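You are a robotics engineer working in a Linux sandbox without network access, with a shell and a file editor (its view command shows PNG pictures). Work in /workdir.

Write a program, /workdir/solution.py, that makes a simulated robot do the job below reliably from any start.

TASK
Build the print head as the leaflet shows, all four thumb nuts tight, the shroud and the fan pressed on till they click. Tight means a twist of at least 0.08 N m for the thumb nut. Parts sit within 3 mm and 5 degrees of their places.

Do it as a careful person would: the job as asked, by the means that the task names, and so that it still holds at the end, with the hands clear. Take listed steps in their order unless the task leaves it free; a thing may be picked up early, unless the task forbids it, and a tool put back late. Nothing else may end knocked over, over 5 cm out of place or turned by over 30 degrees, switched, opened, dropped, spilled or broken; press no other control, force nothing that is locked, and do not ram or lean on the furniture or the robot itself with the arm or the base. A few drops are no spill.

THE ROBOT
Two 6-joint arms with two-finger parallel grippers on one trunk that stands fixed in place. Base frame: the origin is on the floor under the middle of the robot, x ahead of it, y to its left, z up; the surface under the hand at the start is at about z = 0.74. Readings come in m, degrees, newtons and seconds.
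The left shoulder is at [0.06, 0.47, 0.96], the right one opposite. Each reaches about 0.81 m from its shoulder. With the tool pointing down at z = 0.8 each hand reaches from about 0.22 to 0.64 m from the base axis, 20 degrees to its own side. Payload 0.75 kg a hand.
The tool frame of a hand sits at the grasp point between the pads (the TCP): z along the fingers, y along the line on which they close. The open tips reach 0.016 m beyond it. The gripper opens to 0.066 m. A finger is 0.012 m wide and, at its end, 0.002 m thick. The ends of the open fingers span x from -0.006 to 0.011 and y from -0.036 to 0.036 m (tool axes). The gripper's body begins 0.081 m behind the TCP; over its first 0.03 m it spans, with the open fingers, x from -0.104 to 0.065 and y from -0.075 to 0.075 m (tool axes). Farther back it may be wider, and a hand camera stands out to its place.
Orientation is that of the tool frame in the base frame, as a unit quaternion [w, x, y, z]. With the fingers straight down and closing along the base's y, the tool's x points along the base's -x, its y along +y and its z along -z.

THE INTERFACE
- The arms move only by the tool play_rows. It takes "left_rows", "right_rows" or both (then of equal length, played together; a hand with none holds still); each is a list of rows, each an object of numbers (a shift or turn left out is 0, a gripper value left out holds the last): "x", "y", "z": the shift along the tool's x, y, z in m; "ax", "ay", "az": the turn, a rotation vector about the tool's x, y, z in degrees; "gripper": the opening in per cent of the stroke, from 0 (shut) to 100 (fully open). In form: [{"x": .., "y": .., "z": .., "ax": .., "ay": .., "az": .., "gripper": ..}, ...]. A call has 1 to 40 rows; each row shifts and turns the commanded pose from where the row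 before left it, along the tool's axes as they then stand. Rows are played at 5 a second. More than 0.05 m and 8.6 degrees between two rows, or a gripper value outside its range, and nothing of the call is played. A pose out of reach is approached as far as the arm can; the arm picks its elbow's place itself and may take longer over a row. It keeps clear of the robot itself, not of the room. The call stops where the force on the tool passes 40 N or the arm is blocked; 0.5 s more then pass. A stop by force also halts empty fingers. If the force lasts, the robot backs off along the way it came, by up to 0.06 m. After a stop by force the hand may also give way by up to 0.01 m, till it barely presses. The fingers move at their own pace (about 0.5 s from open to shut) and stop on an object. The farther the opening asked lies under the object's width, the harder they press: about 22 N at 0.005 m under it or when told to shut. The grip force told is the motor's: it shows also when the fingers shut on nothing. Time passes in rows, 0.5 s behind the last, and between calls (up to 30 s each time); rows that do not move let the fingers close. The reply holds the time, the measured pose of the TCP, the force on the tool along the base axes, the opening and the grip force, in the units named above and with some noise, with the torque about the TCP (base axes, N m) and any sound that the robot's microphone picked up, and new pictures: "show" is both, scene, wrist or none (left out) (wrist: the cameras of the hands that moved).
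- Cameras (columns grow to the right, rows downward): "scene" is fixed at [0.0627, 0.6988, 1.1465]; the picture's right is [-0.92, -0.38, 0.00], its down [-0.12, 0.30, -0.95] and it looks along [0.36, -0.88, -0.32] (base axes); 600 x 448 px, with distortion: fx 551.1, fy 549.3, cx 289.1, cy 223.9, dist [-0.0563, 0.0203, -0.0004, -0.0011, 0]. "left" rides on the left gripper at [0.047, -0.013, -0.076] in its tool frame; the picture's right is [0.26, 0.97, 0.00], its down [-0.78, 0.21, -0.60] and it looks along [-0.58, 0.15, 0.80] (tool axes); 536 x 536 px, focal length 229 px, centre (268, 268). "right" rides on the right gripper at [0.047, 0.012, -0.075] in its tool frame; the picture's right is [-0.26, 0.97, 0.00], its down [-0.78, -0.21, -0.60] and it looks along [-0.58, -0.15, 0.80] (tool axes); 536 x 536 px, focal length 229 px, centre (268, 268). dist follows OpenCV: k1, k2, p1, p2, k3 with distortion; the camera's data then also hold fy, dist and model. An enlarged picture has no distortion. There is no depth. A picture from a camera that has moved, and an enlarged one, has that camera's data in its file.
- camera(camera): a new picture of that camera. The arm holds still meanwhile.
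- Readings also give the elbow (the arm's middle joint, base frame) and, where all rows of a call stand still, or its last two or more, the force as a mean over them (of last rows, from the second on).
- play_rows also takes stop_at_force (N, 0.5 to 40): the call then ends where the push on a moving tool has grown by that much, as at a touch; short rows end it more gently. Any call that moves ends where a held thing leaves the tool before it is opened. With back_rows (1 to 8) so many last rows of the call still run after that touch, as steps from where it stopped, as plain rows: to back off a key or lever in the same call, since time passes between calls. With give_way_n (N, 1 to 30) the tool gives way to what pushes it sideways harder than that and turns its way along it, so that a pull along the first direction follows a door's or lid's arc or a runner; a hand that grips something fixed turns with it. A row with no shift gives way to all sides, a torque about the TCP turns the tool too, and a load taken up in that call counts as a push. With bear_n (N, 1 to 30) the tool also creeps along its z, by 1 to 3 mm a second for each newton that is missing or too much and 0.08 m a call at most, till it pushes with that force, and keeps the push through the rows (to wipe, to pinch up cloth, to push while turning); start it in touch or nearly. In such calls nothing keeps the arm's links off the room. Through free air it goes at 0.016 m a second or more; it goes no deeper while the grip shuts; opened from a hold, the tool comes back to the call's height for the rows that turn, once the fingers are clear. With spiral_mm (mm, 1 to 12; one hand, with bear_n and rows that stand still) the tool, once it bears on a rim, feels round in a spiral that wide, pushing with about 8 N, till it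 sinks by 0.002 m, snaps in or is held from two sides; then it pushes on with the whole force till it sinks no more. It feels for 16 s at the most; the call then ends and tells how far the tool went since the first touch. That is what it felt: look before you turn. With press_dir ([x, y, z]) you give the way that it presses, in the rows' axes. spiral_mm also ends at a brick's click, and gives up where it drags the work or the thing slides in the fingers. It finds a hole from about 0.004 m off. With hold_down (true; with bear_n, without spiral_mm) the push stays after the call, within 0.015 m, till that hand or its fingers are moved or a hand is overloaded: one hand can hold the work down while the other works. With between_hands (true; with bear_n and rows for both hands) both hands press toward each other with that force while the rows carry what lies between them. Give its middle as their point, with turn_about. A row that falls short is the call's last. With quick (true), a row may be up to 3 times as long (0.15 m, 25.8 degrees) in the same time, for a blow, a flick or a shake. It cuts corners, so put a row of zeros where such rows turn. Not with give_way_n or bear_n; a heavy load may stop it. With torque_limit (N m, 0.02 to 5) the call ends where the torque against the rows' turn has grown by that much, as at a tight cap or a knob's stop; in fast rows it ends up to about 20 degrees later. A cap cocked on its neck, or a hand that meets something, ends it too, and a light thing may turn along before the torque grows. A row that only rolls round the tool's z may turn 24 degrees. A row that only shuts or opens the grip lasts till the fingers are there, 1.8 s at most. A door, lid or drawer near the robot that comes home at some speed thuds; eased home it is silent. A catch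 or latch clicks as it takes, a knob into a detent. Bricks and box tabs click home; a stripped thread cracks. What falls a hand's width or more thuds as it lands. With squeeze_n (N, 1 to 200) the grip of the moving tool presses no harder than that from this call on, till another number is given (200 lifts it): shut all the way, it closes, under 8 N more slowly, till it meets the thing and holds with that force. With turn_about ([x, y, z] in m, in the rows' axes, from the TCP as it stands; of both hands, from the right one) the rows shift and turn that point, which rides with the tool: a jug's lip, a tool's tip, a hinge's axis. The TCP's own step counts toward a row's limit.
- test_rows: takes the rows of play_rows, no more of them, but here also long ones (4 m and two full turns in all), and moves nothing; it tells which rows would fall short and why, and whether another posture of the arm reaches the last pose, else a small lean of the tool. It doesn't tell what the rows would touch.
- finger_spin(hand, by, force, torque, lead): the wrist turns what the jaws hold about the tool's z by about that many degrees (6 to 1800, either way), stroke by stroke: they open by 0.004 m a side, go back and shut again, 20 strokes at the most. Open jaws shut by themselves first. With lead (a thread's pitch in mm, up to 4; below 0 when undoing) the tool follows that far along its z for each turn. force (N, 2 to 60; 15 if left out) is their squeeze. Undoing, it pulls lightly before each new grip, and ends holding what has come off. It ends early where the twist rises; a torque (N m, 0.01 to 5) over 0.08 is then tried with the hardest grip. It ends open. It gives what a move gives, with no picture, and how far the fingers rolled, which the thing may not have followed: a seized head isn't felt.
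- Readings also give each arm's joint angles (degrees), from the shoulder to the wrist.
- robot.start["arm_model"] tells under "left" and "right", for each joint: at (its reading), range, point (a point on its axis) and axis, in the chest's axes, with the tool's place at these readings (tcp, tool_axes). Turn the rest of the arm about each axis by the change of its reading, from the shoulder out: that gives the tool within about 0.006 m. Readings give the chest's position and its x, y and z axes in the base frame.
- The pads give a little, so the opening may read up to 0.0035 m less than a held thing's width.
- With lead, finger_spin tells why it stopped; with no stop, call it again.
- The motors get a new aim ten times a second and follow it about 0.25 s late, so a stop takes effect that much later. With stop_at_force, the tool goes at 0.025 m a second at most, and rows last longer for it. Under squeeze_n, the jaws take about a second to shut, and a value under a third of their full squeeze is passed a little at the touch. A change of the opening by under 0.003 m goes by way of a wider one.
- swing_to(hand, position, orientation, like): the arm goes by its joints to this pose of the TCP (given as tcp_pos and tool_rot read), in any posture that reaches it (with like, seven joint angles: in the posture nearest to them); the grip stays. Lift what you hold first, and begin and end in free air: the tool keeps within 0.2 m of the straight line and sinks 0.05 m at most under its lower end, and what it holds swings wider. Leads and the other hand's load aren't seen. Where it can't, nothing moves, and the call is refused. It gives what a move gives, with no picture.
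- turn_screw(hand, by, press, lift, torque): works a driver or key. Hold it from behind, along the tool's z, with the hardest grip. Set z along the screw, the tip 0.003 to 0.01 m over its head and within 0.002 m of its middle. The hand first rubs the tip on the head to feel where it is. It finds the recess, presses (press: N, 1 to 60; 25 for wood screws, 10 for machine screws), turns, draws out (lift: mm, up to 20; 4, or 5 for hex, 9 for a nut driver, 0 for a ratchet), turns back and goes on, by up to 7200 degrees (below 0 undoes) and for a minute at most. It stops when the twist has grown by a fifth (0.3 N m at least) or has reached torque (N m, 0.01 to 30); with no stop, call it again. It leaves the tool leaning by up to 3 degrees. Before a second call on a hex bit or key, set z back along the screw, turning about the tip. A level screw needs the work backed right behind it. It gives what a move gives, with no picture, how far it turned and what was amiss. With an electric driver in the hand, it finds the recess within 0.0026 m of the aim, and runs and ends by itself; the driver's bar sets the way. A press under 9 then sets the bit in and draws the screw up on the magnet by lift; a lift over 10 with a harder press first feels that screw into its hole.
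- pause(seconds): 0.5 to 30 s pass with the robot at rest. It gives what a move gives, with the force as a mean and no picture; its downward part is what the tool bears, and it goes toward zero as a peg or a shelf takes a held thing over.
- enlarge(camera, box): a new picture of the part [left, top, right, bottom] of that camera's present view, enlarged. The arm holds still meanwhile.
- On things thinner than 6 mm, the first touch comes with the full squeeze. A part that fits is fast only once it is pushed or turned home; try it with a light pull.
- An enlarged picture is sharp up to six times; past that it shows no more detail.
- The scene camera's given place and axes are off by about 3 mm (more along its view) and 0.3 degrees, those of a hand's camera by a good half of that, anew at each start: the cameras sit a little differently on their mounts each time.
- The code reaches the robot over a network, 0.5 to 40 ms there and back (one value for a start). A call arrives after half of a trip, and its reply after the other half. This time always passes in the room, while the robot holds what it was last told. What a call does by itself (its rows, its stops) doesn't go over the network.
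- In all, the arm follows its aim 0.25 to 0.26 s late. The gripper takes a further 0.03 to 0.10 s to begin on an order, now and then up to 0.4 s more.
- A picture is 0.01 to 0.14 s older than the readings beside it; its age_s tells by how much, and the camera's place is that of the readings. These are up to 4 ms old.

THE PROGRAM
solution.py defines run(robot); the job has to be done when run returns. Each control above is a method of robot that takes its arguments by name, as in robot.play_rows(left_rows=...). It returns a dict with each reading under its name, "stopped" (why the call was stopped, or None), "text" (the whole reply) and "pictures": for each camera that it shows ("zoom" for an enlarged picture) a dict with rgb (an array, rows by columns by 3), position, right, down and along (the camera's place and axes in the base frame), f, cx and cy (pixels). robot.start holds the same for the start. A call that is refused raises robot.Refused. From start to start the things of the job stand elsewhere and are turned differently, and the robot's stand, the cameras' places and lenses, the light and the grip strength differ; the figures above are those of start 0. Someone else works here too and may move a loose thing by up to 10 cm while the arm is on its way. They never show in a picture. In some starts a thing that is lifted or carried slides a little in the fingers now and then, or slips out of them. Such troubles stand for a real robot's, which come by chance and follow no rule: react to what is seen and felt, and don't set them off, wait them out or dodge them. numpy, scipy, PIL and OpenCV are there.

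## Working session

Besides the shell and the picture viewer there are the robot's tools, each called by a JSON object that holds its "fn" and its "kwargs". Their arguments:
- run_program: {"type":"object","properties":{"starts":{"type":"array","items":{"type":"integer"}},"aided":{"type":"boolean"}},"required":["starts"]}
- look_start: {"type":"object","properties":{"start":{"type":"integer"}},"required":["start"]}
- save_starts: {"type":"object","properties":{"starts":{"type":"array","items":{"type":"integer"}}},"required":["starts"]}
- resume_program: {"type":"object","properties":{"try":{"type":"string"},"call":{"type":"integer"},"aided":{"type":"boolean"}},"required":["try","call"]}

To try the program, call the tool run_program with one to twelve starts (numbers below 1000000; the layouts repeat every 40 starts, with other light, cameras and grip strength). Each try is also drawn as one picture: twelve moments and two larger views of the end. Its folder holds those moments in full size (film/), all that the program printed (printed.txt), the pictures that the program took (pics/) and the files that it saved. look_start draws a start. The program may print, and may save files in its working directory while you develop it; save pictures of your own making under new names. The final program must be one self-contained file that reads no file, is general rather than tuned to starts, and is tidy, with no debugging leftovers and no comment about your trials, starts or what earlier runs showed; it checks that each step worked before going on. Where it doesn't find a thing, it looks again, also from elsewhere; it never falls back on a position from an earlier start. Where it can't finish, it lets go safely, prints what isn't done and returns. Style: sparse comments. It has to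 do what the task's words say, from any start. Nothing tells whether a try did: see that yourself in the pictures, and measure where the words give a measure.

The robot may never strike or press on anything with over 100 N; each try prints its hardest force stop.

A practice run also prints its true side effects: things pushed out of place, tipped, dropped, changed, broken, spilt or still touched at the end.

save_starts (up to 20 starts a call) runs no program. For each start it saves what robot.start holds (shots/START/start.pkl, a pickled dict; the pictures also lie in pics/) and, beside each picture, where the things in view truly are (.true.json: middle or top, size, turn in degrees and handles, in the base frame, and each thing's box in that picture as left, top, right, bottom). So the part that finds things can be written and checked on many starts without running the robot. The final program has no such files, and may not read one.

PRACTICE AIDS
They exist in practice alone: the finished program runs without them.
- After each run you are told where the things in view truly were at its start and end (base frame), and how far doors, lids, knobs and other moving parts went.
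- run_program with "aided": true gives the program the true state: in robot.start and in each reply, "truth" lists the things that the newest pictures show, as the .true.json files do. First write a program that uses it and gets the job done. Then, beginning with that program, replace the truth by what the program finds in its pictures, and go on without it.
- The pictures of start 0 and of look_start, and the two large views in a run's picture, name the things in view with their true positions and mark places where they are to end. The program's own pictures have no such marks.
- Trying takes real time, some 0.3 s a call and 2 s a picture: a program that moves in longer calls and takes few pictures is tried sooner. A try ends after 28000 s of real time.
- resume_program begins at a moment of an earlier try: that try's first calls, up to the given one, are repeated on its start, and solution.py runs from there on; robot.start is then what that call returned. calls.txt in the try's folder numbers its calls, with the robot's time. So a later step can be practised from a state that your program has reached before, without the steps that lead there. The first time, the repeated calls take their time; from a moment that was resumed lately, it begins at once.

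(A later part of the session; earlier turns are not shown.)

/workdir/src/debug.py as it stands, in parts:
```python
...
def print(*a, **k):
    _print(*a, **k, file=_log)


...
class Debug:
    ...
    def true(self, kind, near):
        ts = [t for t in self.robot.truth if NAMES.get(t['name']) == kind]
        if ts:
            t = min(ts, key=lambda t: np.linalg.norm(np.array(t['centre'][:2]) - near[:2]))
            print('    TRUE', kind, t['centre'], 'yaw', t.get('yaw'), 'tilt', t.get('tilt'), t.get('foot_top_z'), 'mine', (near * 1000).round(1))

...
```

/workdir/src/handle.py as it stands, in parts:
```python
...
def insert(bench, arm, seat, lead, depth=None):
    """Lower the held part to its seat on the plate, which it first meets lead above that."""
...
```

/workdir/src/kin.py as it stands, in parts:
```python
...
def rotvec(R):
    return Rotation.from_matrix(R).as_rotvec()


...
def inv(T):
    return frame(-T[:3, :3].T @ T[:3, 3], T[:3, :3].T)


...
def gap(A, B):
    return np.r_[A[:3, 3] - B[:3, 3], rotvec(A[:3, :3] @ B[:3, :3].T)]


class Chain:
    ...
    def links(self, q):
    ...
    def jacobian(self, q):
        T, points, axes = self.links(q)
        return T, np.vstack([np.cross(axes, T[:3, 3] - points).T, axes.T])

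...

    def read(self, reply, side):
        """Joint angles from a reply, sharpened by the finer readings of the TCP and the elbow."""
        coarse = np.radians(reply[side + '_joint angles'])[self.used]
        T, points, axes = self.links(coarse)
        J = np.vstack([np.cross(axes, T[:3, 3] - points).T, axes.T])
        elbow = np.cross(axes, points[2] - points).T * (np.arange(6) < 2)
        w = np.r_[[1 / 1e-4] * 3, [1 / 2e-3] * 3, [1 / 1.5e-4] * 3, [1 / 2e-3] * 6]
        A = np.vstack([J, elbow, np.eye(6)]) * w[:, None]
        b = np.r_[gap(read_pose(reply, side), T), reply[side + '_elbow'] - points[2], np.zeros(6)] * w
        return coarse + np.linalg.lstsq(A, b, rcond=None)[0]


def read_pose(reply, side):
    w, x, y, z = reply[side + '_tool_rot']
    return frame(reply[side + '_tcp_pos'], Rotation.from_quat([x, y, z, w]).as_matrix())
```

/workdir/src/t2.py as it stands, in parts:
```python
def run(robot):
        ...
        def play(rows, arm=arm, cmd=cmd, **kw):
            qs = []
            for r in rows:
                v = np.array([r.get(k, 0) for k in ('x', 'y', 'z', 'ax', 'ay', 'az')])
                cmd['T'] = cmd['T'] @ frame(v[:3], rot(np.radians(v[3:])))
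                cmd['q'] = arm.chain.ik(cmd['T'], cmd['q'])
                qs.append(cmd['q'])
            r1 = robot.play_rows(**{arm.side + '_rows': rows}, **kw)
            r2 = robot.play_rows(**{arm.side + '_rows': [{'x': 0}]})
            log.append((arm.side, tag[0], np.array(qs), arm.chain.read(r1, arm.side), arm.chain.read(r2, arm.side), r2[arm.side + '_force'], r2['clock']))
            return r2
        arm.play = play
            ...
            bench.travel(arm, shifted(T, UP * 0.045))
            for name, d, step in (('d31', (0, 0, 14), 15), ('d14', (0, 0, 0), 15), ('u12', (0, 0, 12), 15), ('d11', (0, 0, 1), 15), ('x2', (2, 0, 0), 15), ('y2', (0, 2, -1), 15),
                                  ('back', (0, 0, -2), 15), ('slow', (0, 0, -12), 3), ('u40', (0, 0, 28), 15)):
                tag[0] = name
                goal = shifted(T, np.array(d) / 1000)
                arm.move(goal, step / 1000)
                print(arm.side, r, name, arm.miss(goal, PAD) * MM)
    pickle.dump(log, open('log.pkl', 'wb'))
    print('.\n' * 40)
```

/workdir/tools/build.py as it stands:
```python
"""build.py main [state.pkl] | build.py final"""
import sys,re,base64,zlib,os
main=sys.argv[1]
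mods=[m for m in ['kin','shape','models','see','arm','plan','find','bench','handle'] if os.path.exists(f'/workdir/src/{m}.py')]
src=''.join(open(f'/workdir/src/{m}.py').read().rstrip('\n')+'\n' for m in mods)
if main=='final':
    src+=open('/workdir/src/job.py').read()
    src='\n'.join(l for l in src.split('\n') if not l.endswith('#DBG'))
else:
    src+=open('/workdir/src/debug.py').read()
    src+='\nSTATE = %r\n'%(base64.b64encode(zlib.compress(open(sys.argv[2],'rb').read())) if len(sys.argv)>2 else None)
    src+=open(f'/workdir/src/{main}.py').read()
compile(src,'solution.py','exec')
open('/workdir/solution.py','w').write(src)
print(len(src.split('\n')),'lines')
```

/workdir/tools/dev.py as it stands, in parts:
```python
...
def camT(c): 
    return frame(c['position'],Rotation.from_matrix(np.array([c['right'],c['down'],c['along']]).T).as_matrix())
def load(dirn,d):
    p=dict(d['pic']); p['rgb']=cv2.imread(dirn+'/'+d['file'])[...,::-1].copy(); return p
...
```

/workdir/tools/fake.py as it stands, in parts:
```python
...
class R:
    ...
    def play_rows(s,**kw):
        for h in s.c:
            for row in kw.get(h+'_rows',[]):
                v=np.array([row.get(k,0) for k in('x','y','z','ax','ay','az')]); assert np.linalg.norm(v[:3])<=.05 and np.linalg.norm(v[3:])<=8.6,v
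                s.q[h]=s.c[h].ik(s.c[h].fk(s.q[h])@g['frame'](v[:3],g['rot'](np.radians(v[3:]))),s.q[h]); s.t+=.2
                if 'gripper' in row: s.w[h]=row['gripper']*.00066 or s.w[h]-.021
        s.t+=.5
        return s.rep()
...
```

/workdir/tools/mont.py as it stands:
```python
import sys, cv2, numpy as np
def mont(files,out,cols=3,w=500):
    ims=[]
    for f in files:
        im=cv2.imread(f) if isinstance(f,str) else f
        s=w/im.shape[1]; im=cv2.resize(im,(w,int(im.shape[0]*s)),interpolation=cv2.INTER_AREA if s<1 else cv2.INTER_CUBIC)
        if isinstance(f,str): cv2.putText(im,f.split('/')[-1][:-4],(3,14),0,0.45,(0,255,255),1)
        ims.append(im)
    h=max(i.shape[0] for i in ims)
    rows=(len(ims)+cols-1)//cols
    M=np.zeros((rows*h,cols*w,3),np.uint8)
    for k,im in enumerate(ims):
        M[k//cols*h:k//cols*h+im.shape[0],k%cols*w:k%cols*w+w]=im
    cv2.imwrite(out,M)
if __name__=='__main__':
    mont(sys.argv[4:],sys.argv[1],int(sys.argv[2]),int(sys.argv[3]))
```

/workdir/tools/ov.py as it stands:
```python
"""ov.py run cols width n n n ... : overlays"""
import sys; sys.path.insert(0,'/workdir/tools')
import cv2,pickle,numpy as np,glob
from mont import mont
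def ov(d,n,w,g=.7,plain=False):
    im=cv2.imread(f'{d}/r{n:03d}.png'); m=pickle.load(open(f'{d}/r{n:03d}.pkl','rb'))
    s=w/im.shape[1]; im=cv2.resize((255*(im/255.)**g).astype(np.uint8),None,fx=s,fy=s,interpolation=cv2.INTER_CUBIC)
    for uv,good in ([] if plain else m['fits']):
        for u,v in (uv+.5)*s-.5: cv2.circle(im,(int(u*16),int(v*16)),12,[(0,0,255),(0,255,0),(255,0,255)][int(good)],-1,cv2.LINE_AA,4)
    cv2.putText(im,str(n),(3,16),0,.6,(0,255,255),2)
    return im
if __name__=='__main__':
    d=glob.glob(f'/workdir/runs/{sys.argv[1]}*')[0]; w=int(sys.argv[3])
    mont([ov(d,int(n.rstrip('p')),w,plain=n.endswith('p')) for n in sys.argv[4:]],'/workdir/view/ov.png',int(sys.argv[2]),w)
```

```bash
cd /workdir; cat runs/011_start0/log.txt; cat > tools/an5.py <<'E'
import sys; sys.path.insert(0,'/workdir/tools')
from dev import *
log=pickle.load(open('runs/011_start0/log.pkl','rb'))
p=lambda v:' '.join('%5.2f'%x for x in v)
prev=None
for tag,r,pic in log:
    g=cv2.cvtColor(pic['rgb'],cv2.COLOR_RGB2GRAY).astype(np.float32); C=camT(pic)
    if prev:
        mask=np.zeros(g.shape,np.uint8); mask[:200]=1
        _,W=cv2.findTransformECC(prev[0],g,np.eye(2,3,dtype=np.float32),cv2.MOTION_AFFINE,(3,50,1e-6),mask,3)
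        sh=lambda u,v:(W@[u,v,1]-[u,v])
        D=inv(prev[1])@C
        print('%-3s'%tag,r['right_tcp_pos'],r['right_tool_rot'],r['right_joint angles'],r['right_elbow'],'cam',p(D[:3,3]*1000),p(np.degrees(rotvec(D[:3,:3]))),'img',p(sh(268,60)))
    prev=g,C
print(pic['right'],pic['position'])
E
python3 tools/an5.py
```

```text
clock: 30.5
left_tcp_pos: [0.3307, 0.3996, 0.9465]
left_tool_rot: [0.012, 0.124, 0.992, 0.004]
left_force: [2.5, -0.5, -0.6]
left_ft_torque: [-0.02, 0.06, 0.01]
left_grip_width: 0.066
left_gripper_force: 0.1
left_joint angles: [15.0, -11.2, 0.0, 124.7, -0.7, 65.2, 1.0]
left_elbow: [0.0601, 0.47, 1.2658]
right_tcp_pos: [0.4557, -0.1541, 0.8125]
right_tool_rot: [-0.003, -0.294, 0.956, 0.002]
right_force: [-5.6, -4.2, 0.4]
right_ft_torque: [0.05, -0.16, 0.09]
right_grip_width: 0.066
right_gripper_force: 0.0
right_joint angles: [38.4, 40.6, 0.0, 76.5, 0.4, 63.2, 4.0]
right_elbow: [0.2478, -0.321, 1.1489]
right joints allow a turn about the tool's z of: [170.0, -180.0]
chest position: [0.0, 0.0001, 0.9601]
chest axes: [[1.0, 0.0, 0.0], [0.0, 1.0, 0.0], [0.0, 0.0, 1.0]]
az  [0.4579, -0.1608, 0.8148] [-0.004, -0.301, 0.953, 0.002] [37.7, 40.0, 0.0, 77.3, 0.4, 63.2, 2.4] [0.249, -0.3239, 1.1519] cam  0.19 -0.00  0.12 -0.01 -0.02  0.04 img -0.37 -0.32
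az  [0.4578, -0.1605, 0.8136] [-0.005, -0.301, 0.953, 0.002] [37.7, 40.1, 0.0, 77.2, 0.4, 63.2, 2.4] [0.2491, -0.3239, 1.151] cam  0.34 -0.35  0.86  0.06 -0.01  0.01 img -0.05 -0.12
az  [0.4579, -0.1603, 0.8136] [-0.004, -0.301, 0.953, 0.002] [37.7, 40.2, 0.0, 77.1, 0.4, 63.2, 2.4] [0.2491, -0.3239, 1.151] cam  0.06  0.10  0.08 -0.02  0.01  0.00 img -0.32 -0.65
az  [0.4583, -0.1597, 0.8136] [-0.003, -0.297, 0.955, 0.001] [37.8, 40.3, 0.0, 76.9, 0.3, 63.2, 3.1] [0.2492, -0.3229, 1.15] cam  1.27  0.60  0.69 -0.14 -0.41  0.32 img -2.41 -2.95
az  [0.4584, -0.1595, 0.8137] [-0.003, -0.297, 0.955, 0.001] [37.8, 40.3, 0.0, 76.8, 0.3, 63.2, 3.1] [0.2492, -0.3229, 1.15] cam  0.06  0.10  0.08 -0.02  0.01 -0.00 img -0.23 -0.38
az  [0.4583, -0.1595, 0.8137] [-0.003, -0.297, 0.955, 0.001] [37.8, 40.3, 0.0, 76.8, 0.3, 63.2, 3.1] [0.2492, -0.3229, 1.15] cam  0.09  0.09 -0.06  0.03 -0.00 -0.01 img -0.10  0.11
az  [0.4584, -0.1593, 0.8138] [-0.003, -0.297, 0.955, 0.001] [37.9, 40.3, 0.0, 76.8, 0.2, 63.3, 3.1] [0.2492, -0.3229, 1.15] cam  0.09  0.03  0.02 -0.01  0.00 -0.01 img -0.23 -0.38
az  [0.4583, -0.1589, 0.8136] [-0.003, -0.296, 0.955, 0.002] [37.9, 40.4, 0.0, 76.8, 0.4, 63.3, 3.3] [0.2492, -0.3229, 1.15] cam  0.48 -0.12 -0.09  0.02 -0.06  0.29 img -1.59  0.10
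az  [0.4584, -0.1589, 0.8135] [-0.003, -0.296, 0.955, 0.002] [37.9, 40.4, 0.0, 76.7, 0.4, 63.2, 3.3] [0.2492, -0.3229, 1.15] cam -0.00 -0.06  0.08 -0.00  0.00  0.01 img -0.06 -0.13
az  [0.4584, -0.1588, 0.8134] [-0.003, -0.296, 0.955, 0.002] [37.9, 40.4, 0.0, 76.7, 0.4, 63.2, 3.3] [0.2492, -0.3229, 1.15] cam  0.09 -0.03  0.10 -0.01 -0.00  0.00 img -0.05 -0.13
az  [0.4584, -0.1588, 0.8133] [-0.003, -0.296, 0.955, 0.002] [37.9, 40.4, 0.0, 76.7, 0.4, 63.2, 3.3] [0.2492, -0.3229, 1.15] cam -0.00 -0.06  0.08 -0.00  0.00  0.01 img -0.04 -0.07
az  [0.4584, -0.1588, 0.8132] [-0.003, -0.296, 0.955, 0.002] [37.9, 40.4, 0.0, 76.7, 0.4, 63.2, 3.3] [0.2492, -0.3229, 1.15] cam -0.03  0.02  0.14 -0.00  0.01  0.00 img -0.04 -0.07
pre [0.4571, -0.1569, 0.8131] [-0.003, -0.294, 0.956, 0.002] [38.1, 40.4, 0.0, 76.7, 0.4, 63.2, 3.7] [0.2491, -0.322, 1.15] cam  2.39 -0.61 -0.44 -0.01 -0.14  0.15 img -4.71  1.71
y   [0.4569, -0.1564, 0.8131] [-0.003, -0.294, 0.956, 0.002] [38.2, 40.4, 0.0, 76.7, 0.4, 63.2, 3.8] [0.2491, -0.322, 1.15] cam  0.44 -0.11  0.05 -0.02  0.02 -0.01 img -1.47  0.20
y   [0.4569, -0.1565, 0.8131] [-0.003, -0.294, 0.956, 0.002] [38.2, 40.5, 0.0, 76.7, 0.4, 63.2, 3.8] [0.2491, -0.322, 1.15] cam  0.09  0.03  0.02 -0.01  0.01  0.00 img -0.25 -0.28
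y   [0.4569, -0.1563, 0.813] [-0.003, -0.294, 0.956, 0.002] [38.2, 40.5, 0.0, 76.6, 0.4, 63.2, 3.8] [0.2491, -0.322, 1.15] cam  0.25  0.16  0.12 -0.02  0.02  0.02 img -0.33 -0.26
y   [0.4569, -0.1562, 0.813] [-0.003, -0.294, 0.956, 0.002] [38.2, 40.5, 0.0, 76.6, 0.4, 63.2, 3.8] [0.249, -0.3222, 1.1489] cam  0.09  0.03  0.02 -0.01  0.01 -0.00 img -0.28 -0.26
y   [0.4569, -0.1557, 0.8129] [-0.003, -0.294, 0.956, 0.002] [38.2, 40.5, 0.0, 76.6, 0.4, 63.2, 3.8] [0.249, -0.3209, 1.1489] cam  0.35 -0.13  0.03 -0.00 -0.00  0.00 img -0.73  0.34
y   [0.4568, -0.1556, 0.8128] [-0.003, -0.294, 0.956, 0.002] [38.2, 40.5, 0.0, 76.6, 0.4, 63.2, 3.8] [0.249, -0.3209, 1.1489] cam -0.00 -0.06  0.08  0.01  0.00 -0.00 img -0.15  0.20
y   [0.4565, -0.1553, 0.8127] [-0.003, -0.294, 0.956, 0.002] [38.3, 40.5, 0.0, 76.6, 0.4, 63.2, 3.9] [0.249, -0.3209, 1.1489] cam  0.57 -0.16  0.01  0.02 -0.00 -0.01 img -0.80  0.48
y   [0.4565, -0.1553, 0.8126] [-0.003, -0.294, 0.956, 0.002] [38.3, 40.5, 0.0, 76.6, 0.4, 63.2, 3.9] [0.249, -0.3209, 1.1489] cam  0.03 -0.14  0.02  0.01  0.01 -0.00 img -0.12  0.22
y   [0.4564, -0.1552, 0.8125] [-0.003, -0.294, 0.956, 0.002] [38.3, 40.5, 0.0, 76.6, 0.4, 63.2, 3.9] [0.249, -0.3209, 1.1489] cam  0.09 -0.03  0.10  0.01  0.00 -0.00 img -0.14  0.19
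y   [0.4561, -0.1552, 0.8125] [-0.003, -0.294, 0.956, 0.002] [38.3, 40.5, 0.0, 76.6, 0.4, 63.2, 3.9] [0.249, -0.3209, 1.1489] cam  0.03 -0.14  0.02  0.01  0.00 -0.01 img -0.10  0.14
y   [0.456, -0.155, 0.8124] [-0.003, -0.294, 0.956, 0.002] [38.3, 40.6, 0.0, 76.6, 0.4, 63.2, 3.9] [0.2478, -0.321, 1.1489] cam  0.22 -0.02 -0.02 -0.00 -0.01  0.02 img -0.52  0.06
y   [0.4558, -0.1544, 0.8125] [-0.003, -0.294, 0.956, 0.002] [38.4, 40.6, 0.0, 76.6, 0.4, 63.2, 4.0] [0.2478, -0.321, 1.1489] cam  0.28  0.02  0.14 -0.01 -0.00 -0.02 img -1.06  0.42
y   [0.4557, -0.1542, 0.8125] [-0.003, -0.294, 0.956, 0.002] [38.4, 40.6, 0.0, 76.6, 0.4, 63.2, 4.0] [0.2478, -0.321, 1.1489] cam  0.22 -0.08  0.06  0.00  0.00  0.00 img -0.56  0.15
y   [0.4557, -0.1541, 0.8125] [-0.003, -0.294, 0.956, 0.002] [38.4, 40.6, 0.0, 76.5, 0.4, 63.2, 4.0] [0.2478, -0.321, 1.1489] cam  0.09  0.09 -0.06 -0.01  0.01 -0.00 img -0.25 -0.24
[-0.33  0.94  0.  ] [ 0.41 -0.17  0.89]
```

```bash
cd /workdir; python3 - <<'E'
s=open('/workdir/src/kin.py').read()
a=s.index("    def read(self"); b=s.index("def read_pose")
s=s[:a]+'''    def read(self, reply, side):
        """Joint angles from a reply, sharpened by the finer reading of the TCP."""
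        coarse = np.radians(reply[side + '_joint angles'])[self.used]
        T, J = self.jacobian(coarse)
        w = np.r_[[1 / 1e-4] * 3, [1 / 1e-3] * 3, [1 / 7e-4] * 6]
        b = np.r_[gap(read_pose(reply, side), T), np.zeros(6)]
        return coarse + np.linalg.lstsq(np.vstack([J, np.eye(6)]) * w[:, None], b * w, rcond=None)[0]


'''+s[b:]
open('/workdir/src/kin.py','w').write(s)
s=open('/workdir/src/t2.py').read()
s=s.replace("""            r1 = robot.play_rows(**{arm.side + '_rows': rows}, **kw)
            r2 = robot.play_rows(**{arm.side + '_rows': [{'x': 0}]})
            log.append((arm.side, tag[0], np.array(qs), arm.chain.read(r1, arm.side), arm.chain.read(r2, arm.side), r2[arm.side + '_force'], r2['clock']))
""","""            r2 = robot.play_rows(**{arm.side + '_rows': rows + [{}] * min(2, 40 - len(rows))}, **kw)
            log.append((arm.side, tag[0], np.array(qs), arm.chain.read(r2, arm.side), {k[len(arm.side) + 1:]: v for k, v in r2.items() if k.startswith(arm.side)}))
""").replace("    print('.\\n' * 40)\n","")
open('/workdir/src/t2.py','w').write(s)
E
python3 tools/build.py t2; python3 tools/fake.py 0 | tail -3
```

```text
1232 lines
```

{"fn": "run_program", "kwargs": {"starts": [0,5]}}

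```text
start 0: the program ran to its end; ended at 128 s after 82 calls; force stops 0; side effects: none; picture: runs/012_start0/film.png
truly, at the start (base frame, m): carriage plate middle [0.445, -0.043, 0.76], turned -86.0 degrees; round spacer middle [0.537, -0.117, 0.744], turned 172.0 degrees; carriage wheel middle [0.318, -0.034, 0.745], turned -101.0 degrees; round spacer middle [0.305, 0.084, 0.744], turned -10.0 degrees; carriage wheel middle [0.33, 0.032, 0.745], turned 40.0 degrees; hex spacer middle [0.445, 0.201, 0.744], turned -169.0 degrees; carriage wheel middle [0.573, -0.312, 0.745], turned 93.0 degrees; hex spacer middle [0.364, -0.03, 0.744], turned -70.0 degrees; carriage wheel middle [0.499, -0.299, 0.745], turned 24.0 degrees; hot end mount middle [0.551, 0.09, 0.753], turned -101.0 degrees; hot end middle [0.369, 0.099, 0.751], turned -56.0 degrees; thumb nut middle [0.571, -0.043, 0.745], turned 142.0 degrees; thumb nut middle [0.605, -0.195, 0.745], turned 30.0 degrees; thumb nut middle [0.362, -0.221, 0.745], turned 172.0 degrees; thumb nut middle [0.414, -0.201, 0.745], turned -3.0 degrees; fan shroud middle [0.499, -0.192, 0.755], turned 91.0 degrees
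truly, at the end (base frame, m): carriage plate middle [0.445, -0.043, 0.76], turned -86.0 degrees; round spacer middle [0.537, -0.117, 0.744], turned 172.0 degrees; carriage wheel middle [0.318, -0.034, 0.745], turned -101.0 degrees; round spacer middle [0.305, 0.084, 0.744], turned -10.0 degrees; carriage wheel middle [0.33, 0.032, 0.745], turned 40.0 degrees; hex spacer middle [0.445, 0.201, 0.744], turned -169.0 degrees; carriage wheel middle [0.573, -0.312, 0.745], turned 93.0 degrees; hex spacer middle [0.364, -0.03, 0.744], turned -70.0 degrees; carriage wheel middle [0.499, -0.299, 0.745], turned 24.0 degrees; hot end mount middle [0.551, 0.09, 0.753], turned -101.0 degrees; hot end middle [0.369, 0.099, 0.751], turned -56.0 degrees; thumb nut middle [0.571, -0.043, 0.745], turned 142.0 degrees; thumb nut middle [0.605, -0.195, 0.745], turned 30.0 degrees; thumb nut middle [0.362, -0.221, 0.745], turned 172.0 degrees; thumb nut middle [0.414, -0.201, 0.745], turned -3.0 degrees; fan shroud middle [0.499, -0.192, 0.755], turned 91.0 degrees

start 5: the program ran to its end; ended at 130 s after 82 calls; force stops 0; side effects: none; picture: runs/012_start5/film.png
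truly, at the start (base frame, m): carriage plate middle [0.456, -0.006, 0.76], turned -90.0 degrees; round spacer middle [0.273, 0.013, 0.744], turned -120.0 degrees; carriage wheel middle [0.462, -0.232, 0.745], turned 89.0 degrees; round spacer middle [0.553, 0.092, 0.744], turned 62.0 degrees; carriage wheel middle [0.356, -0.127, 0.745], turned -111.0 degrees; hex spacer middle [0.531, 0.041, 0.744], turned 51.0 degrees; carriage wheel middle [0.437, -0.142, 0.745], turned 63.0 degrees; hex spacer middle [0.292, 0.245, 0.744], turned 126.0 degrees; carriage wheel middle [0.634, 0.059, 0.745], turned -95.0 degrees; hot end mount middle [0.441, 0.182, 0.753], turned -11.0 degrees; hot end middle [0.596, -0.018, 0.751], turned 57.0 degrees; thumb nut middle [0.451, -0.093, 0.745], turned -162.0 degrees; thumb nut middle [0.501, -0.098, 0.745], turned -3.0 degrees; thumb nut middle [0.365, -0.06, 0.745], turned -23.0 degrees; thumb nut middle [0.588, 0.058, 0.745], turned 7.0 degrees; fan shroud middle [0.541, -0.196, 0.755], turned 159.0 degrees
truly, at the end (base frame, m): carriage plate middle [0.456, -0.006, 0.76], turned -90.0 degrees; round spacer middle [0.273, 0.013, 0.744], turned -120.0 degrees; carriage wheel middle [0.462, -0.232, 0.745], turned 89.0 degrees; round spacer middle [0.553, 0.092, 0.744], turned 62.0 degrees; carriage wheel middle [0.356, -0.127, 0.745], turned -111.0 degrees; hex spacer middle [0.531, 0.041, 0.744], turned 51.0 degrees; carriage wheel middle [0.437, -0.142, 0.745], turned 63.0 degrees; hex spacer middle [0.292, 0.245, 0.744], turned 126.0 degrees; carriage wheel middle [0.634, 0.059, 0.745], turned -95.0 degrees; hot end mount middle [0.441, 0.182, 0.753], turned -11.0 degrees; hot end middle [0.596, -0.018, 0.751], turned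 57.0 degrees; thumb nut middle [0.451, -0.093, 0.745], turned -162.0 degrees; thumb nut middle [0.501, -0.098, 0.745], turned -3.0 degrees; thumb nut middle [0.365, -0.06, 0.745], turned -23.0 degrees; thumb nut middle [0.588, 0.058, 0.745], turned 7.0 degrees; fan shroud middle [0.541, -0.196, 0.755], turned 159.0 degrees
```

```bash
cd /workdir; cat > tools/an3.py <<'E'
import sys; sys.path.insert(0,'/workdir/tools')
from dev import *
p=lambda v:' '.join('%5.2f'%x for x in v)
for s in (0,5):
    log=pickle.load(open(f'/workdir/runs/012_start{s}/log.pkl','rb'))
    st=pickle.load(open(f'/workdir/shots/{s}/start.pkl','rb'))
    last={}; L=[];Tq=[]
    if s==0: print(log[3][4])
    for i,(side,tag,qs,q,r) in enumerate(log):
        c=Chain(st,side); T,J=c.jacobian(q)
        tau=J.T@np.r_[r.get('mean force',r['force']),r['ft_torque']]
        d=np.degrees(q-last.get(side,q)); last[side]=q
        if s==0 and i<44: print(side[0],'%-6s'%tag,'mv',' '.join('%6.2f'%x for x in d[[0,1,2,4]]),'| lag',p(np.degrees(qs[-1]-q)),'| tau',p(tau))
        if side=='right': L.append(np.degrees(qs[-1]-q)); Tq.append(tau)
    L=np.array(L);Tq=np.array(Tq)
    for j in range(6):
        k=np.polyfit(Tq[:,j],L[:,j],1); print(j,'deg/Nm',k,'res',np.std(np.polyval(k,Tq[:,j])-L[:,j]).round(2),'tau range',np.percentile(Tq[:,j],[3,25,75,97]))
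E
python3 tools/an3.py
```

```text
{'tcp_pos': [0.4221, -0.0565, 0.8094], 'tool_rot': [-0.002, -0.413, 0.911, -0.001], 'force': [0.9, 1.6, 3.6], 'mean force': [1.53, 1.57, 3.25], 'ft_torque': [-0.11, 0.23, -0.01], 'grip_width': 0.066, 'gripper_force': 0.1, 'joint angles': [48.8, 49.8, 0.0, 59.6, 0.0, 71.0, -0.1], 'elbow': [0.2358, -0.269, 1.1081], "joints allow a turn about the tool's z of": [170.0, -170.0]}
l travel mv   0.00   0.00   0.00   0.00 | lag -0.05 -0.96  0.37 -1.18 -0.10  0.31 | tau -0.01 -0.09 -2.56  0.07 -1.34  0.05
r travel mv   0.00   0.00   0.00   0.00 | lag  0.18  0.64 -0.42  0.42 -0.63 -0.30 | tau -0.04  1.20  3.41 -0.03  2.68  0.05
r d31    mv   0.18   2.34   1.07  -4.07 | lag  0.12  0.39  0.55  0.23 -0.81 -0.00 | tau -0.13 -1.39 -0.73 -0.02  0.13  0.01
r d14    mv  -0.01   1.21   1.21  -2.34 | lag -0.10  0.30  0.51  0.43 -0.49 -0.03 | tau -0.07 -1.88 -1.34  0.08 -0.20  0.01
r u12    mv   0.01  -0.77  -0.55   1.55 | lag -0.15 -2.09 -0.00  0.55 -0.08 -0.27 | tau  0.01  1.15 -1.08 -0.00 -1.51 -0.01
r d11    mv  -0.01  -0.06   0.72  -1.22 | lag -0.11  0.25  0.34  0.57 -0.42 -0.59 | tau  0.06 -1.66 -1.70 -0.06 -0.61 -0.02
r x2     mv  -0.22   0.35  -0.53   0.09 | lag -0.04  0.28 -0.23  0.55  0.09 -0.13 | tau  0.03  0.86  2.90  0.08  2.09 -0.02
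r y2     mv   0.34   0.01  -0.19   0.01 | lag  0.15  0.39 -0.31  0.63 -0.00  0.25 | tau -0.09 -0.04  1.29 -0.10  1.35 -0.02
r back   mv  -0.02   0.03   0.11  -0.29 | lag -0.20  0.10  0.86  0.54 -0.61 -0.31 | tau  0.04 -1.43 -0.79 -0.07  0.09 -0.01
r slow   mv  -0.08   0.99   0.67  -1.42 | lag -0.11 -0.04  0.78  0.54 -0.42 -0.48 | tau -0.07 -0.83  0.43 -0.12  0.64 -0.02
r u40    mv  -0.13  -2.85  -1.79   5.39 | lag -0.05 -2.42  0.15  0.21 -0.14 -0.40 | tau  0.25  2.53  1.18  0.20 -0.28  0.04
r travel mv -20.01 -26.68  42.22 -16.96 | lag -0.18 -1.46  0.38  0.08 -0.05 -0.52 | tau  0.05  0.14 -2.68  0.09 -1.67  0.04
r d31    mv  -0.17   3.44   1.51  -4.50 | lag  0.03  0.54  0.70  0.09 -0.51 -0.03 | tau  0.27 -1.35 -1.05  0.12  0.00  0.02
r d14    mv   0.12   2.01   0.93  -2.56 | lag  0.14  0.61  0.58  0.11 -0.38  0.36 | tau -0.27 -1.37 -1.06 -0.12 -0.01 -0.02
r u12    mv   0.01  -1.04  -0.75   1.91 | lag  0.10 -1.86  0.31 -0.03  0.02  0.42 | tau  0.15  2.04  1.20 -0.05 -0.17 -0.06
r d11    mv  -0.02   1.12   0.29  -1.57 | lag  0.14  0.19  1.02 -0.00 -0.51 -0.09 | tau -0.10 -1.38 -1.10 -0.07 -0.06 -0.03
r x2     mv  -0.13   0.22  -0.18  -0.00 | lag -0.10  0.34  0.22  0.02 -0.51  0.02 | tau  0.26  0.37  2.66  0.16  1.78  0.03
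r y2     mv   0.22   0.06   0.22  -0.40 | lag  0.30  0.29  0.78  0.04 -0.34  0.40 | tau -0.25 -1.45 -1.04 -0.10  0.02 -0.01
r back   mv  -0.15  -0.12   0.22  -0.16 | lag -0.04 -1.78  0.84 -0.10 -0.42  0.15 | tau  0.24  0.39 -2.22  0.02 -1.50 -0.03
r slow   mv   0.11   0.97   0.86  -1.84 | lag  0.11  0.63  0.29  0.01 -0.12 -0.05 | tau -0.28 -1.52 -1.15 -0.11 -0.02 -0.02
r u40    mv   0.07  -4.38  -1.53   6.28 | lag -0.01 -1.47 -0.33  0.18  0.25 -0.34 | tau -0.11  2.14  1.24  0.04 -0.21  0.02
r travel mv  22.64  34.66 -67.39  32.74 | lag  0.20  0.01  0.40  0.34 -0.27  0.40 | tau  0.07  2.12  3.84 -0.09  3.35 -0.06
r d31    mv   0.17   0.72   4.48  -5.44 | lag  0.25  0.44  0.18  0.02 -0.11  0.43 | tau -0.31 -2.12 -1.40 -0.05 -0.28 -0.01
r d14    mv   0.07   1.19   0.58  -1.52 | lag  0.19  0.32  0.73  0.19 -0.53  0.37 | tau -0.28 -1.89 -1.19 -0.06 -0.13 -0.02
r u12    mv  -0.01   0.02  -1.04   1.76 | lag -0.08 -2.56  0.25  0.40 -0.18  0.19 | tau  0.29  2.20  0.92  0.11 -0.37 -0.01
r d11    mv  -0.05  -0.09   0.87  -1.55 | lag -0.02 -2.32  0.80  0.50 -0.58 -0.12 | tau  0.13  0.05 -1.69  0.01 -1.91  0.01
r x2     mv  -0.05   0.66  -1.61   0.93 | lag -0.11 -0.31  1.15  0.50 -0.82 -0.27 | tau  0.09  2.14  3.92  0.06  3.27  0.00
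r y2     mv   0.19  -0.07   1.21  -1.21 | lag  0.21 -2.19  0.51  0.45 -0.22  0.05 | tau -0.34 -1.60 -3.89 -0.18 -3.63 -0.02
r back   mv  -0.09  -0.06   0.03   0.01 | lag -0.06 -2.67  1.73  0.29 -0.83 -0.09 | tau  0.24 -0.68 -3.07  0.15 -3.20  0.03
r slow   mv  -0.02   0.09   1.82  -1.58 | lag  0.01 -0.11  0.97  0.43 -0.59 -0.06 | tau  0.08 -1.53 -0.84  0.06  0.05 -0.00
r u40    mv   0.01  -1.41  -4.02   5.88 | lag -0.08 -3.03  0.96  0.64 -0.39 -0.07 | tau -0.17  2.30  0.79 -0.18 -0.55 -0.02
r travel mv  -5.48 -12.05  20.59 -29.31 | lag -0.33 -2.20  0.27  0.64 -0.23 -0.51 | tau  0.04 -0.35 -3.62  0.08 -2.86  0.07
r d31    mv  -0.29   1.76   1.81  -3.90 | lag -0.30  0.39  0.50  0.72 -0.55 -0.70 | tau  0.21 -1.78 -1.41 -0.01 -0.40 -0.01
r d14    mv  -0.01   2.32   0.79  -2.19 | lag -0.28  0.19  0.32  0.74 -0.31 -0.69 | tau  0.10 -1.54 -0.88  0.04 -0.03  0.03
r u12    mv  -0.15  -0.59  -0.82   1.69 | lag -0.15 -2.38  0.03  0.44 -0.04 -0.43 | tau  0.32  2.76  1.29  0.06 -0.07 -0.01
r d11    mv  -0.02  -0.05   0.47  -1.35 | lag  0.13  0.13  0.31  0.44 -0.45 -0.20 | tau -0.14 -1.74 -1.92 -0.06 -0.82 -0.02
r x2     mv   0.00   0.33  -0.84   0.45 | lag -0.03  0.22 -0.01  0.66 -0.27 -0.05 | tau  0.17  0.89  3.13 -0.02  2.15 -0.04
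r y2     mv   0.15   0.19  -0.31  -0.30 | lag  0.12  0.22  0.25  0.59 -0.52 -0.15 | tau -0.29 -0.10  1.31 -0.01  1.28  0.03
r back   mv   0.00  -0.00   0.89  -0.57 | lag  0.11 -0.03  0.60  0.64 -0.38 -0.22 | tau -0.21 -1.67 -1.06 -0.11 -0.23 -0.04
r slow   mv  -0.00   0.92   0.02  -0.78 | lag  0.12 -0.05  0.96  0.46 -0.80  0.06 | tau -0.06 -1.31 -0.31 -0.06  0.34 -0.02
r u40    mv   0.08  -2.94  -1.39   4.27 | lag -0.00 -2.58  0.23  0.44  0.02 -0.11 | tau -0.17  2.79  1.34  0.02 -0.04  0.02
r travel mv  16.84 -13.90  18.72  14.95 | lag  0.23 -2.16  0.40  0.52  0.14  0.05 | tau -0.29  0.31 -2.93 -0.06 -2.39 -0.01
r d31    mv   0.26   2.48   1.64  -4.56 | lag  0.30  0.09  0.64  0.73 -0.15  0.04 | tau -0.20 -1.84 -1.39 -0.03 -0.14 -0.00
r d14    mv   0.14   1.81   0.80  -1.52 | lag  0.18  0.07  0.63  0.94 -0.54 -0.10 | tau -0.13 -1.47 -0.76 -0.14  0.19 -0.04
0 deg/Nm [-0.42  0.01] res 0.13 tau range [-0.32 -0.13  0.15  0.34]
1 deg/Nm [-0.46 -0.74] res 0.93 tau range [-2.12 -1.54  0.95  2.76]
2 deg/Nm [-0.1   0.48] res 0.47 tau range [-3.18 -1.4   1.24  3.49]
3 deg/Nm [-0.8   0.41] res 0.26 tau range [-0.14 -0.06  0.06  0.15]
4 deg/Nm [-0.02 -0.33] res 0.33 tau range [-2.93 -0.53  0.34  2.8 ]
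5 deg/Nm [-3.29 -0.1 ] res 0.27 tau range [-0.06 -0.02  0.02  0.05]
0 deg/Nm [-0.55  0.01] res 0.1 tau range [-0.3  -0.12  0.17  0.35]
1 deg/Nm [-0.4  -0.38] res 1.02 tau range [-2.22 -1.65  1.36  3.11]
2 deg/Nm [-0.14  0.1 ] res 0.35 tau range [-3.99 -1.61  1.64  3.75]
3 deg/Nm [-0.63 -0.12] res 0.44 tau range [-0.13 -0.04  0.07  0.16]
4 deg/Nm [ 0.05 -0.15] res 0.34 tau range [-3.15 -0.5   0.62  3.03]
5 deg/Nm [0.59 0.05] res 0.35 tau range [-0.05 -0.02  0.03  0.07]
```

```bash
cd /workdir; cat > tools/an3.py <<'E'
import sys; sys.path.insert(0,'/workdir/tools')
from dev import *
p=lambda v:' '.join('%5.2f'%x for x in v)
for s in (0,5):
    log=pickle.load(open(f'/workdir/runs/012_start{s}/log.pkl','rb'))
    st=pickle.load(open(f'/workdir/shots/{s}/start.pkl','rb'))
    for sd in ('right','left'):
        last={}; L=[];Tq=[];D=[];R=[];tags=[];W=[]
        for i,(side,tag,qs,q,r) in enumerate(log):
            c=Chain(st,side); T,pts,ax=c.links(q)
            tau=np.cross(ax,pts[4]-pts)[:3]@r.get('mean force',r['force'])
            d=np.degrees(q-last.get(side,q)); last[side]=q
            if side==sd and i>0: L.append(np.degrees(qs[-1]-q)); Tq.append(np.r_[tau,ax[3:]@r['ft_torque']]); D.append(d); R.append(np.linalg.norm((pts[4]-pts[1])[:2])); tags.append(tag)
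        L,Tq,D,R=map(np.array,(L,Tq,D,R)); tags=np.array(tags)
        print('start',s,sd)
        for j in range(6):
            k=np.polyfit(Tq[:,j],L[:,j],1); print(' ',j,'deg/Nm',k,'res',np.std(np.polyval(k,Tq[:,j])-L[:,j]).round(2),'tau range',np.percentile(Tq[:,j],[3,25,75,97]))
        for j in (1,2):
            for tg in ('d14','u40'):
                m=tags==tg; print('   j',j,tg,' '.join('%.2f:%.2f'%x for x in zip(R[m],Tq[m,j])))
E
python3 tools/an3.py
```

```text
start 0 right
  0 deg/Nm [-0.46  0.  ] res 0.12 tau range [-0.31 -0.14  0.13  0.32]
  1 deg/Nm [-0.59 -0.75] res 0.4 tau range [-1.77 -1.53  2.02  2.85]
  2 deg/Nm [-0.22  0.47] res 0.47 tau range [-1.16 -1.01  0.81  1.39]
  3 deg/Nm [-0.94  0.41] res 0.27 tau range [-0.09 -0.06  0.05  0.09]
  4 deg/Nm [-0.66 -0.29] res 0.29 tau range [-0.28 -0.24  0.26  0.3 ]
  5 deg/Nm [-3.28 -0.1 ] res 0.27 tau range [-0.07 -0.02  0.02  0.05]
   j 1 d14 0.55:-1.68 0.42:-1.36 0.59:-1.75 0.55:-1.51 0.50:-1.66 0.58:-1.71
   j 1 u40 0.55:2.81 0.42:2.35 0.59:2.84 0.55:2.83 0.50:2.55 0.58:3.06
   j 2 d14 0.55:-1.14 0.42:-1.05 0.59:-1.05 0.55:-0.85 0.50:-0.94 0.58:-1.09
   j 2 u40 0.55:1.46 0.42:1.44 0.59:1.33 0.55:1.38 0.50:1.36 0.58:0.13
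start 0 left
  0 deg/Nm [-0.2   0.02] res 0.13 tau range [-0.25 -0.06  0.15  0.26]
  1 deg/Nm [-0.66 -0.19] res 0.24 tau range [-1.62 -1.31  2.07  2.57]
  2 deg/Nm [-0.3   0.07] res 0.31 tau range [-1.36 -1.23  1.29  1.68]
  3 deg/Nm [ 1.21 -0.71] res 0.33 tau range [-0.06 -0.02  0.04  0.09]
  4 deg/Nm [-0.9  -0.01] res 0.19 tau range [-0.29 -0.27  0.27  0.3 ]
  5 deg/Nm [-1.19  0.34] res 0.3 tau range [-0.04 -0.02  0.02  0.06]
   j 1 d14 0.55:-1.59 0.42:-1.33
   j 1 u40 0.55:2.58 0.42:2.12
   j 2 d14 0.55:-1.26 0.42:-1.14
   j 2 u40 0.55:1.62 0.42:1.65
start 5 right
  0 deg/Nm [-0.57  0.01] res 0.1 tau range [-0.28 -0.11  0.17  0.34]
  1 deg/Nm [-0.61 -0.37] res 0.27 tau range [-1.87 -1.61  2.41  3.09]
  2 deg/Nm [-0.28  0.09] res 0.37 tau range [-1.23 -1.06  1.06  1.54]
  3 deg/Nm [-2.06 -0.13] res 0.43 tau range [-0.09 -0.05  0.03  0.07]
  4 deg/Nm [-0.86 -0.1 ] res 0.29 tau range [-0.26 -0.22  0.25  0.28]
  5 deg/Nm [0.58 0.05] res 0.35 tau range [-0.05 -0.02  0.03  0.07]
   j 1 d14 0.55:-1.79 0.42:-1.36 0.59:-1.54 0.55:-1.79 0.50:-1.63 0.58:-1.89
   j 1 u40 0.55:2.68 0.42:2.40 0.58:3.11 0.55:2.97 0.50:2.69 0.58:2.91
   j 2 d14 0.55:-1.26 0.42:-0.75 0.59:-0.88 0.55:-1.24 0.50:-0.75 0.58:-1.15
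   j 2 u40 0.55:1.39 0.42:1.46 0.58:1.40 0.55:1.53 0.50:1.58 0.58:1.52
start 5 left
  0 deg/Nm [-0.54 -0.02] res 0.12 tau range [-0.25 -0.13  0.12  0.27]
  1 deg/Nm [-0.63 -0.29] res 0.21 tau range [-1.51 -1.4   1.85  2.81]
  2 deg/Nm [-0.28  0.08] res 0.24 tau range [-1.32 -1.18  1.32  1.65]
  3 deg/Nm [-0.14 -0.3 ] res 0.28 tau range [-0.07 -0.05  0.06  0.09]
  4 deg/Nm [-0.81 -0.04] res 0.22 tau range [-0.3  -0.27  0.27  0.3 ]
  5 deg/Nm [-1.45  0.23] res 0.21 tau range [-0.06 -0.02  0.    0.06]
   j 1 d14 0.55:-1.45 0.42:-1.44
   j 1 u40 0.55:2.86 0.42:2.35
   j 2 d14 0.55:-1.20 0.42:-0.92
   j 2 u40 0.55:1.62 0.42:1.62
```

```bash
cd /workdir; python3 - <<'E'
import json,glob,pickle,collections
seen={}
for f in sorted(glob.glob('shots/*/pics/000_*.true.json')):
    for t in json.load(open(f))['things']:
        seen.setdefault(t['name'],t)
for n,t in seen.items(): print({k:v for k,v in t.items() if k not in('box',)})
E
python3 tools/ov.py 008 2 800 14p 22p 28p 36p
```

```text
{'name': 'carriage plate', 'centre': [0.445, -0.043, 0.76], 'size': [0.108, 0.088, 0.04], 'yaw': -86.0, 'tilt': 0, 'foot_top_z': [0.74, 0.78]}
{'name': 'round spacer', 'centre': [0.537, -0.117, 0.744], 'size': [0.012, 0.012, 0.009], 'yaw': 172.0, 'tilt': 0, 'foot_top_z': [0.74, 0.749]}
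{'name': 'carriage wheel', 'centre': [0.318, -0.034, 0.745], 'size': [0.024, 0.024, 0.01], 'yaw': -101.0, 'tilt': 0, 'foot_top_z': [0.74, 0.75]}
{'name': 'hex spacer', 'centre': [0.445, 0.201, 0.744], 'size': [0.014, 0.012, 0.009], 'yaw': -169.0, 'tilt': 0, 'foot_top_z': [0.74, 0.749]}
{'name': 'hot end mount', 'centre': [0.551, 0.09, 0.753], 'size': [0.104, 0.08, 0.026], 'yaw': -101.0, 'tilt': 0, 'foot_top_z': [0.74, 0.765]}
{'name': 'hot end', 'centre': [0.369, 0.099, 0.751], 'size': [0.022, 0.068, 0.022], 'yaw': -56.0, 'tilt': 0, 'foot_top_z': [0.74, 0.762]}
{'name': 'thumb nut', 'centre': [0.571, -0.043, 0.745], 'size': [0.02, 0.02, 0.01], 'yaw': 142.0, 'tilt': 0, 'foot_top_z': [0.74, 0.75]}
{'name': 'fan shroud', 'centre': [0.499, -0.192, 0.755], 'size': [0.046, 0.046, 0.031], 'yaw': 91.0, 'tilt': 0, 'foot_top_z': [0.74, 0.771]}
{'name': 'hot end fan', 'centre': [0.502, -0.171, 0.745], 'size': [0.04, 0.04, 0.01], 'yaw': -167.0, 'tilt': 0, 'foot_top_z': [0.74, 0.75]}
```

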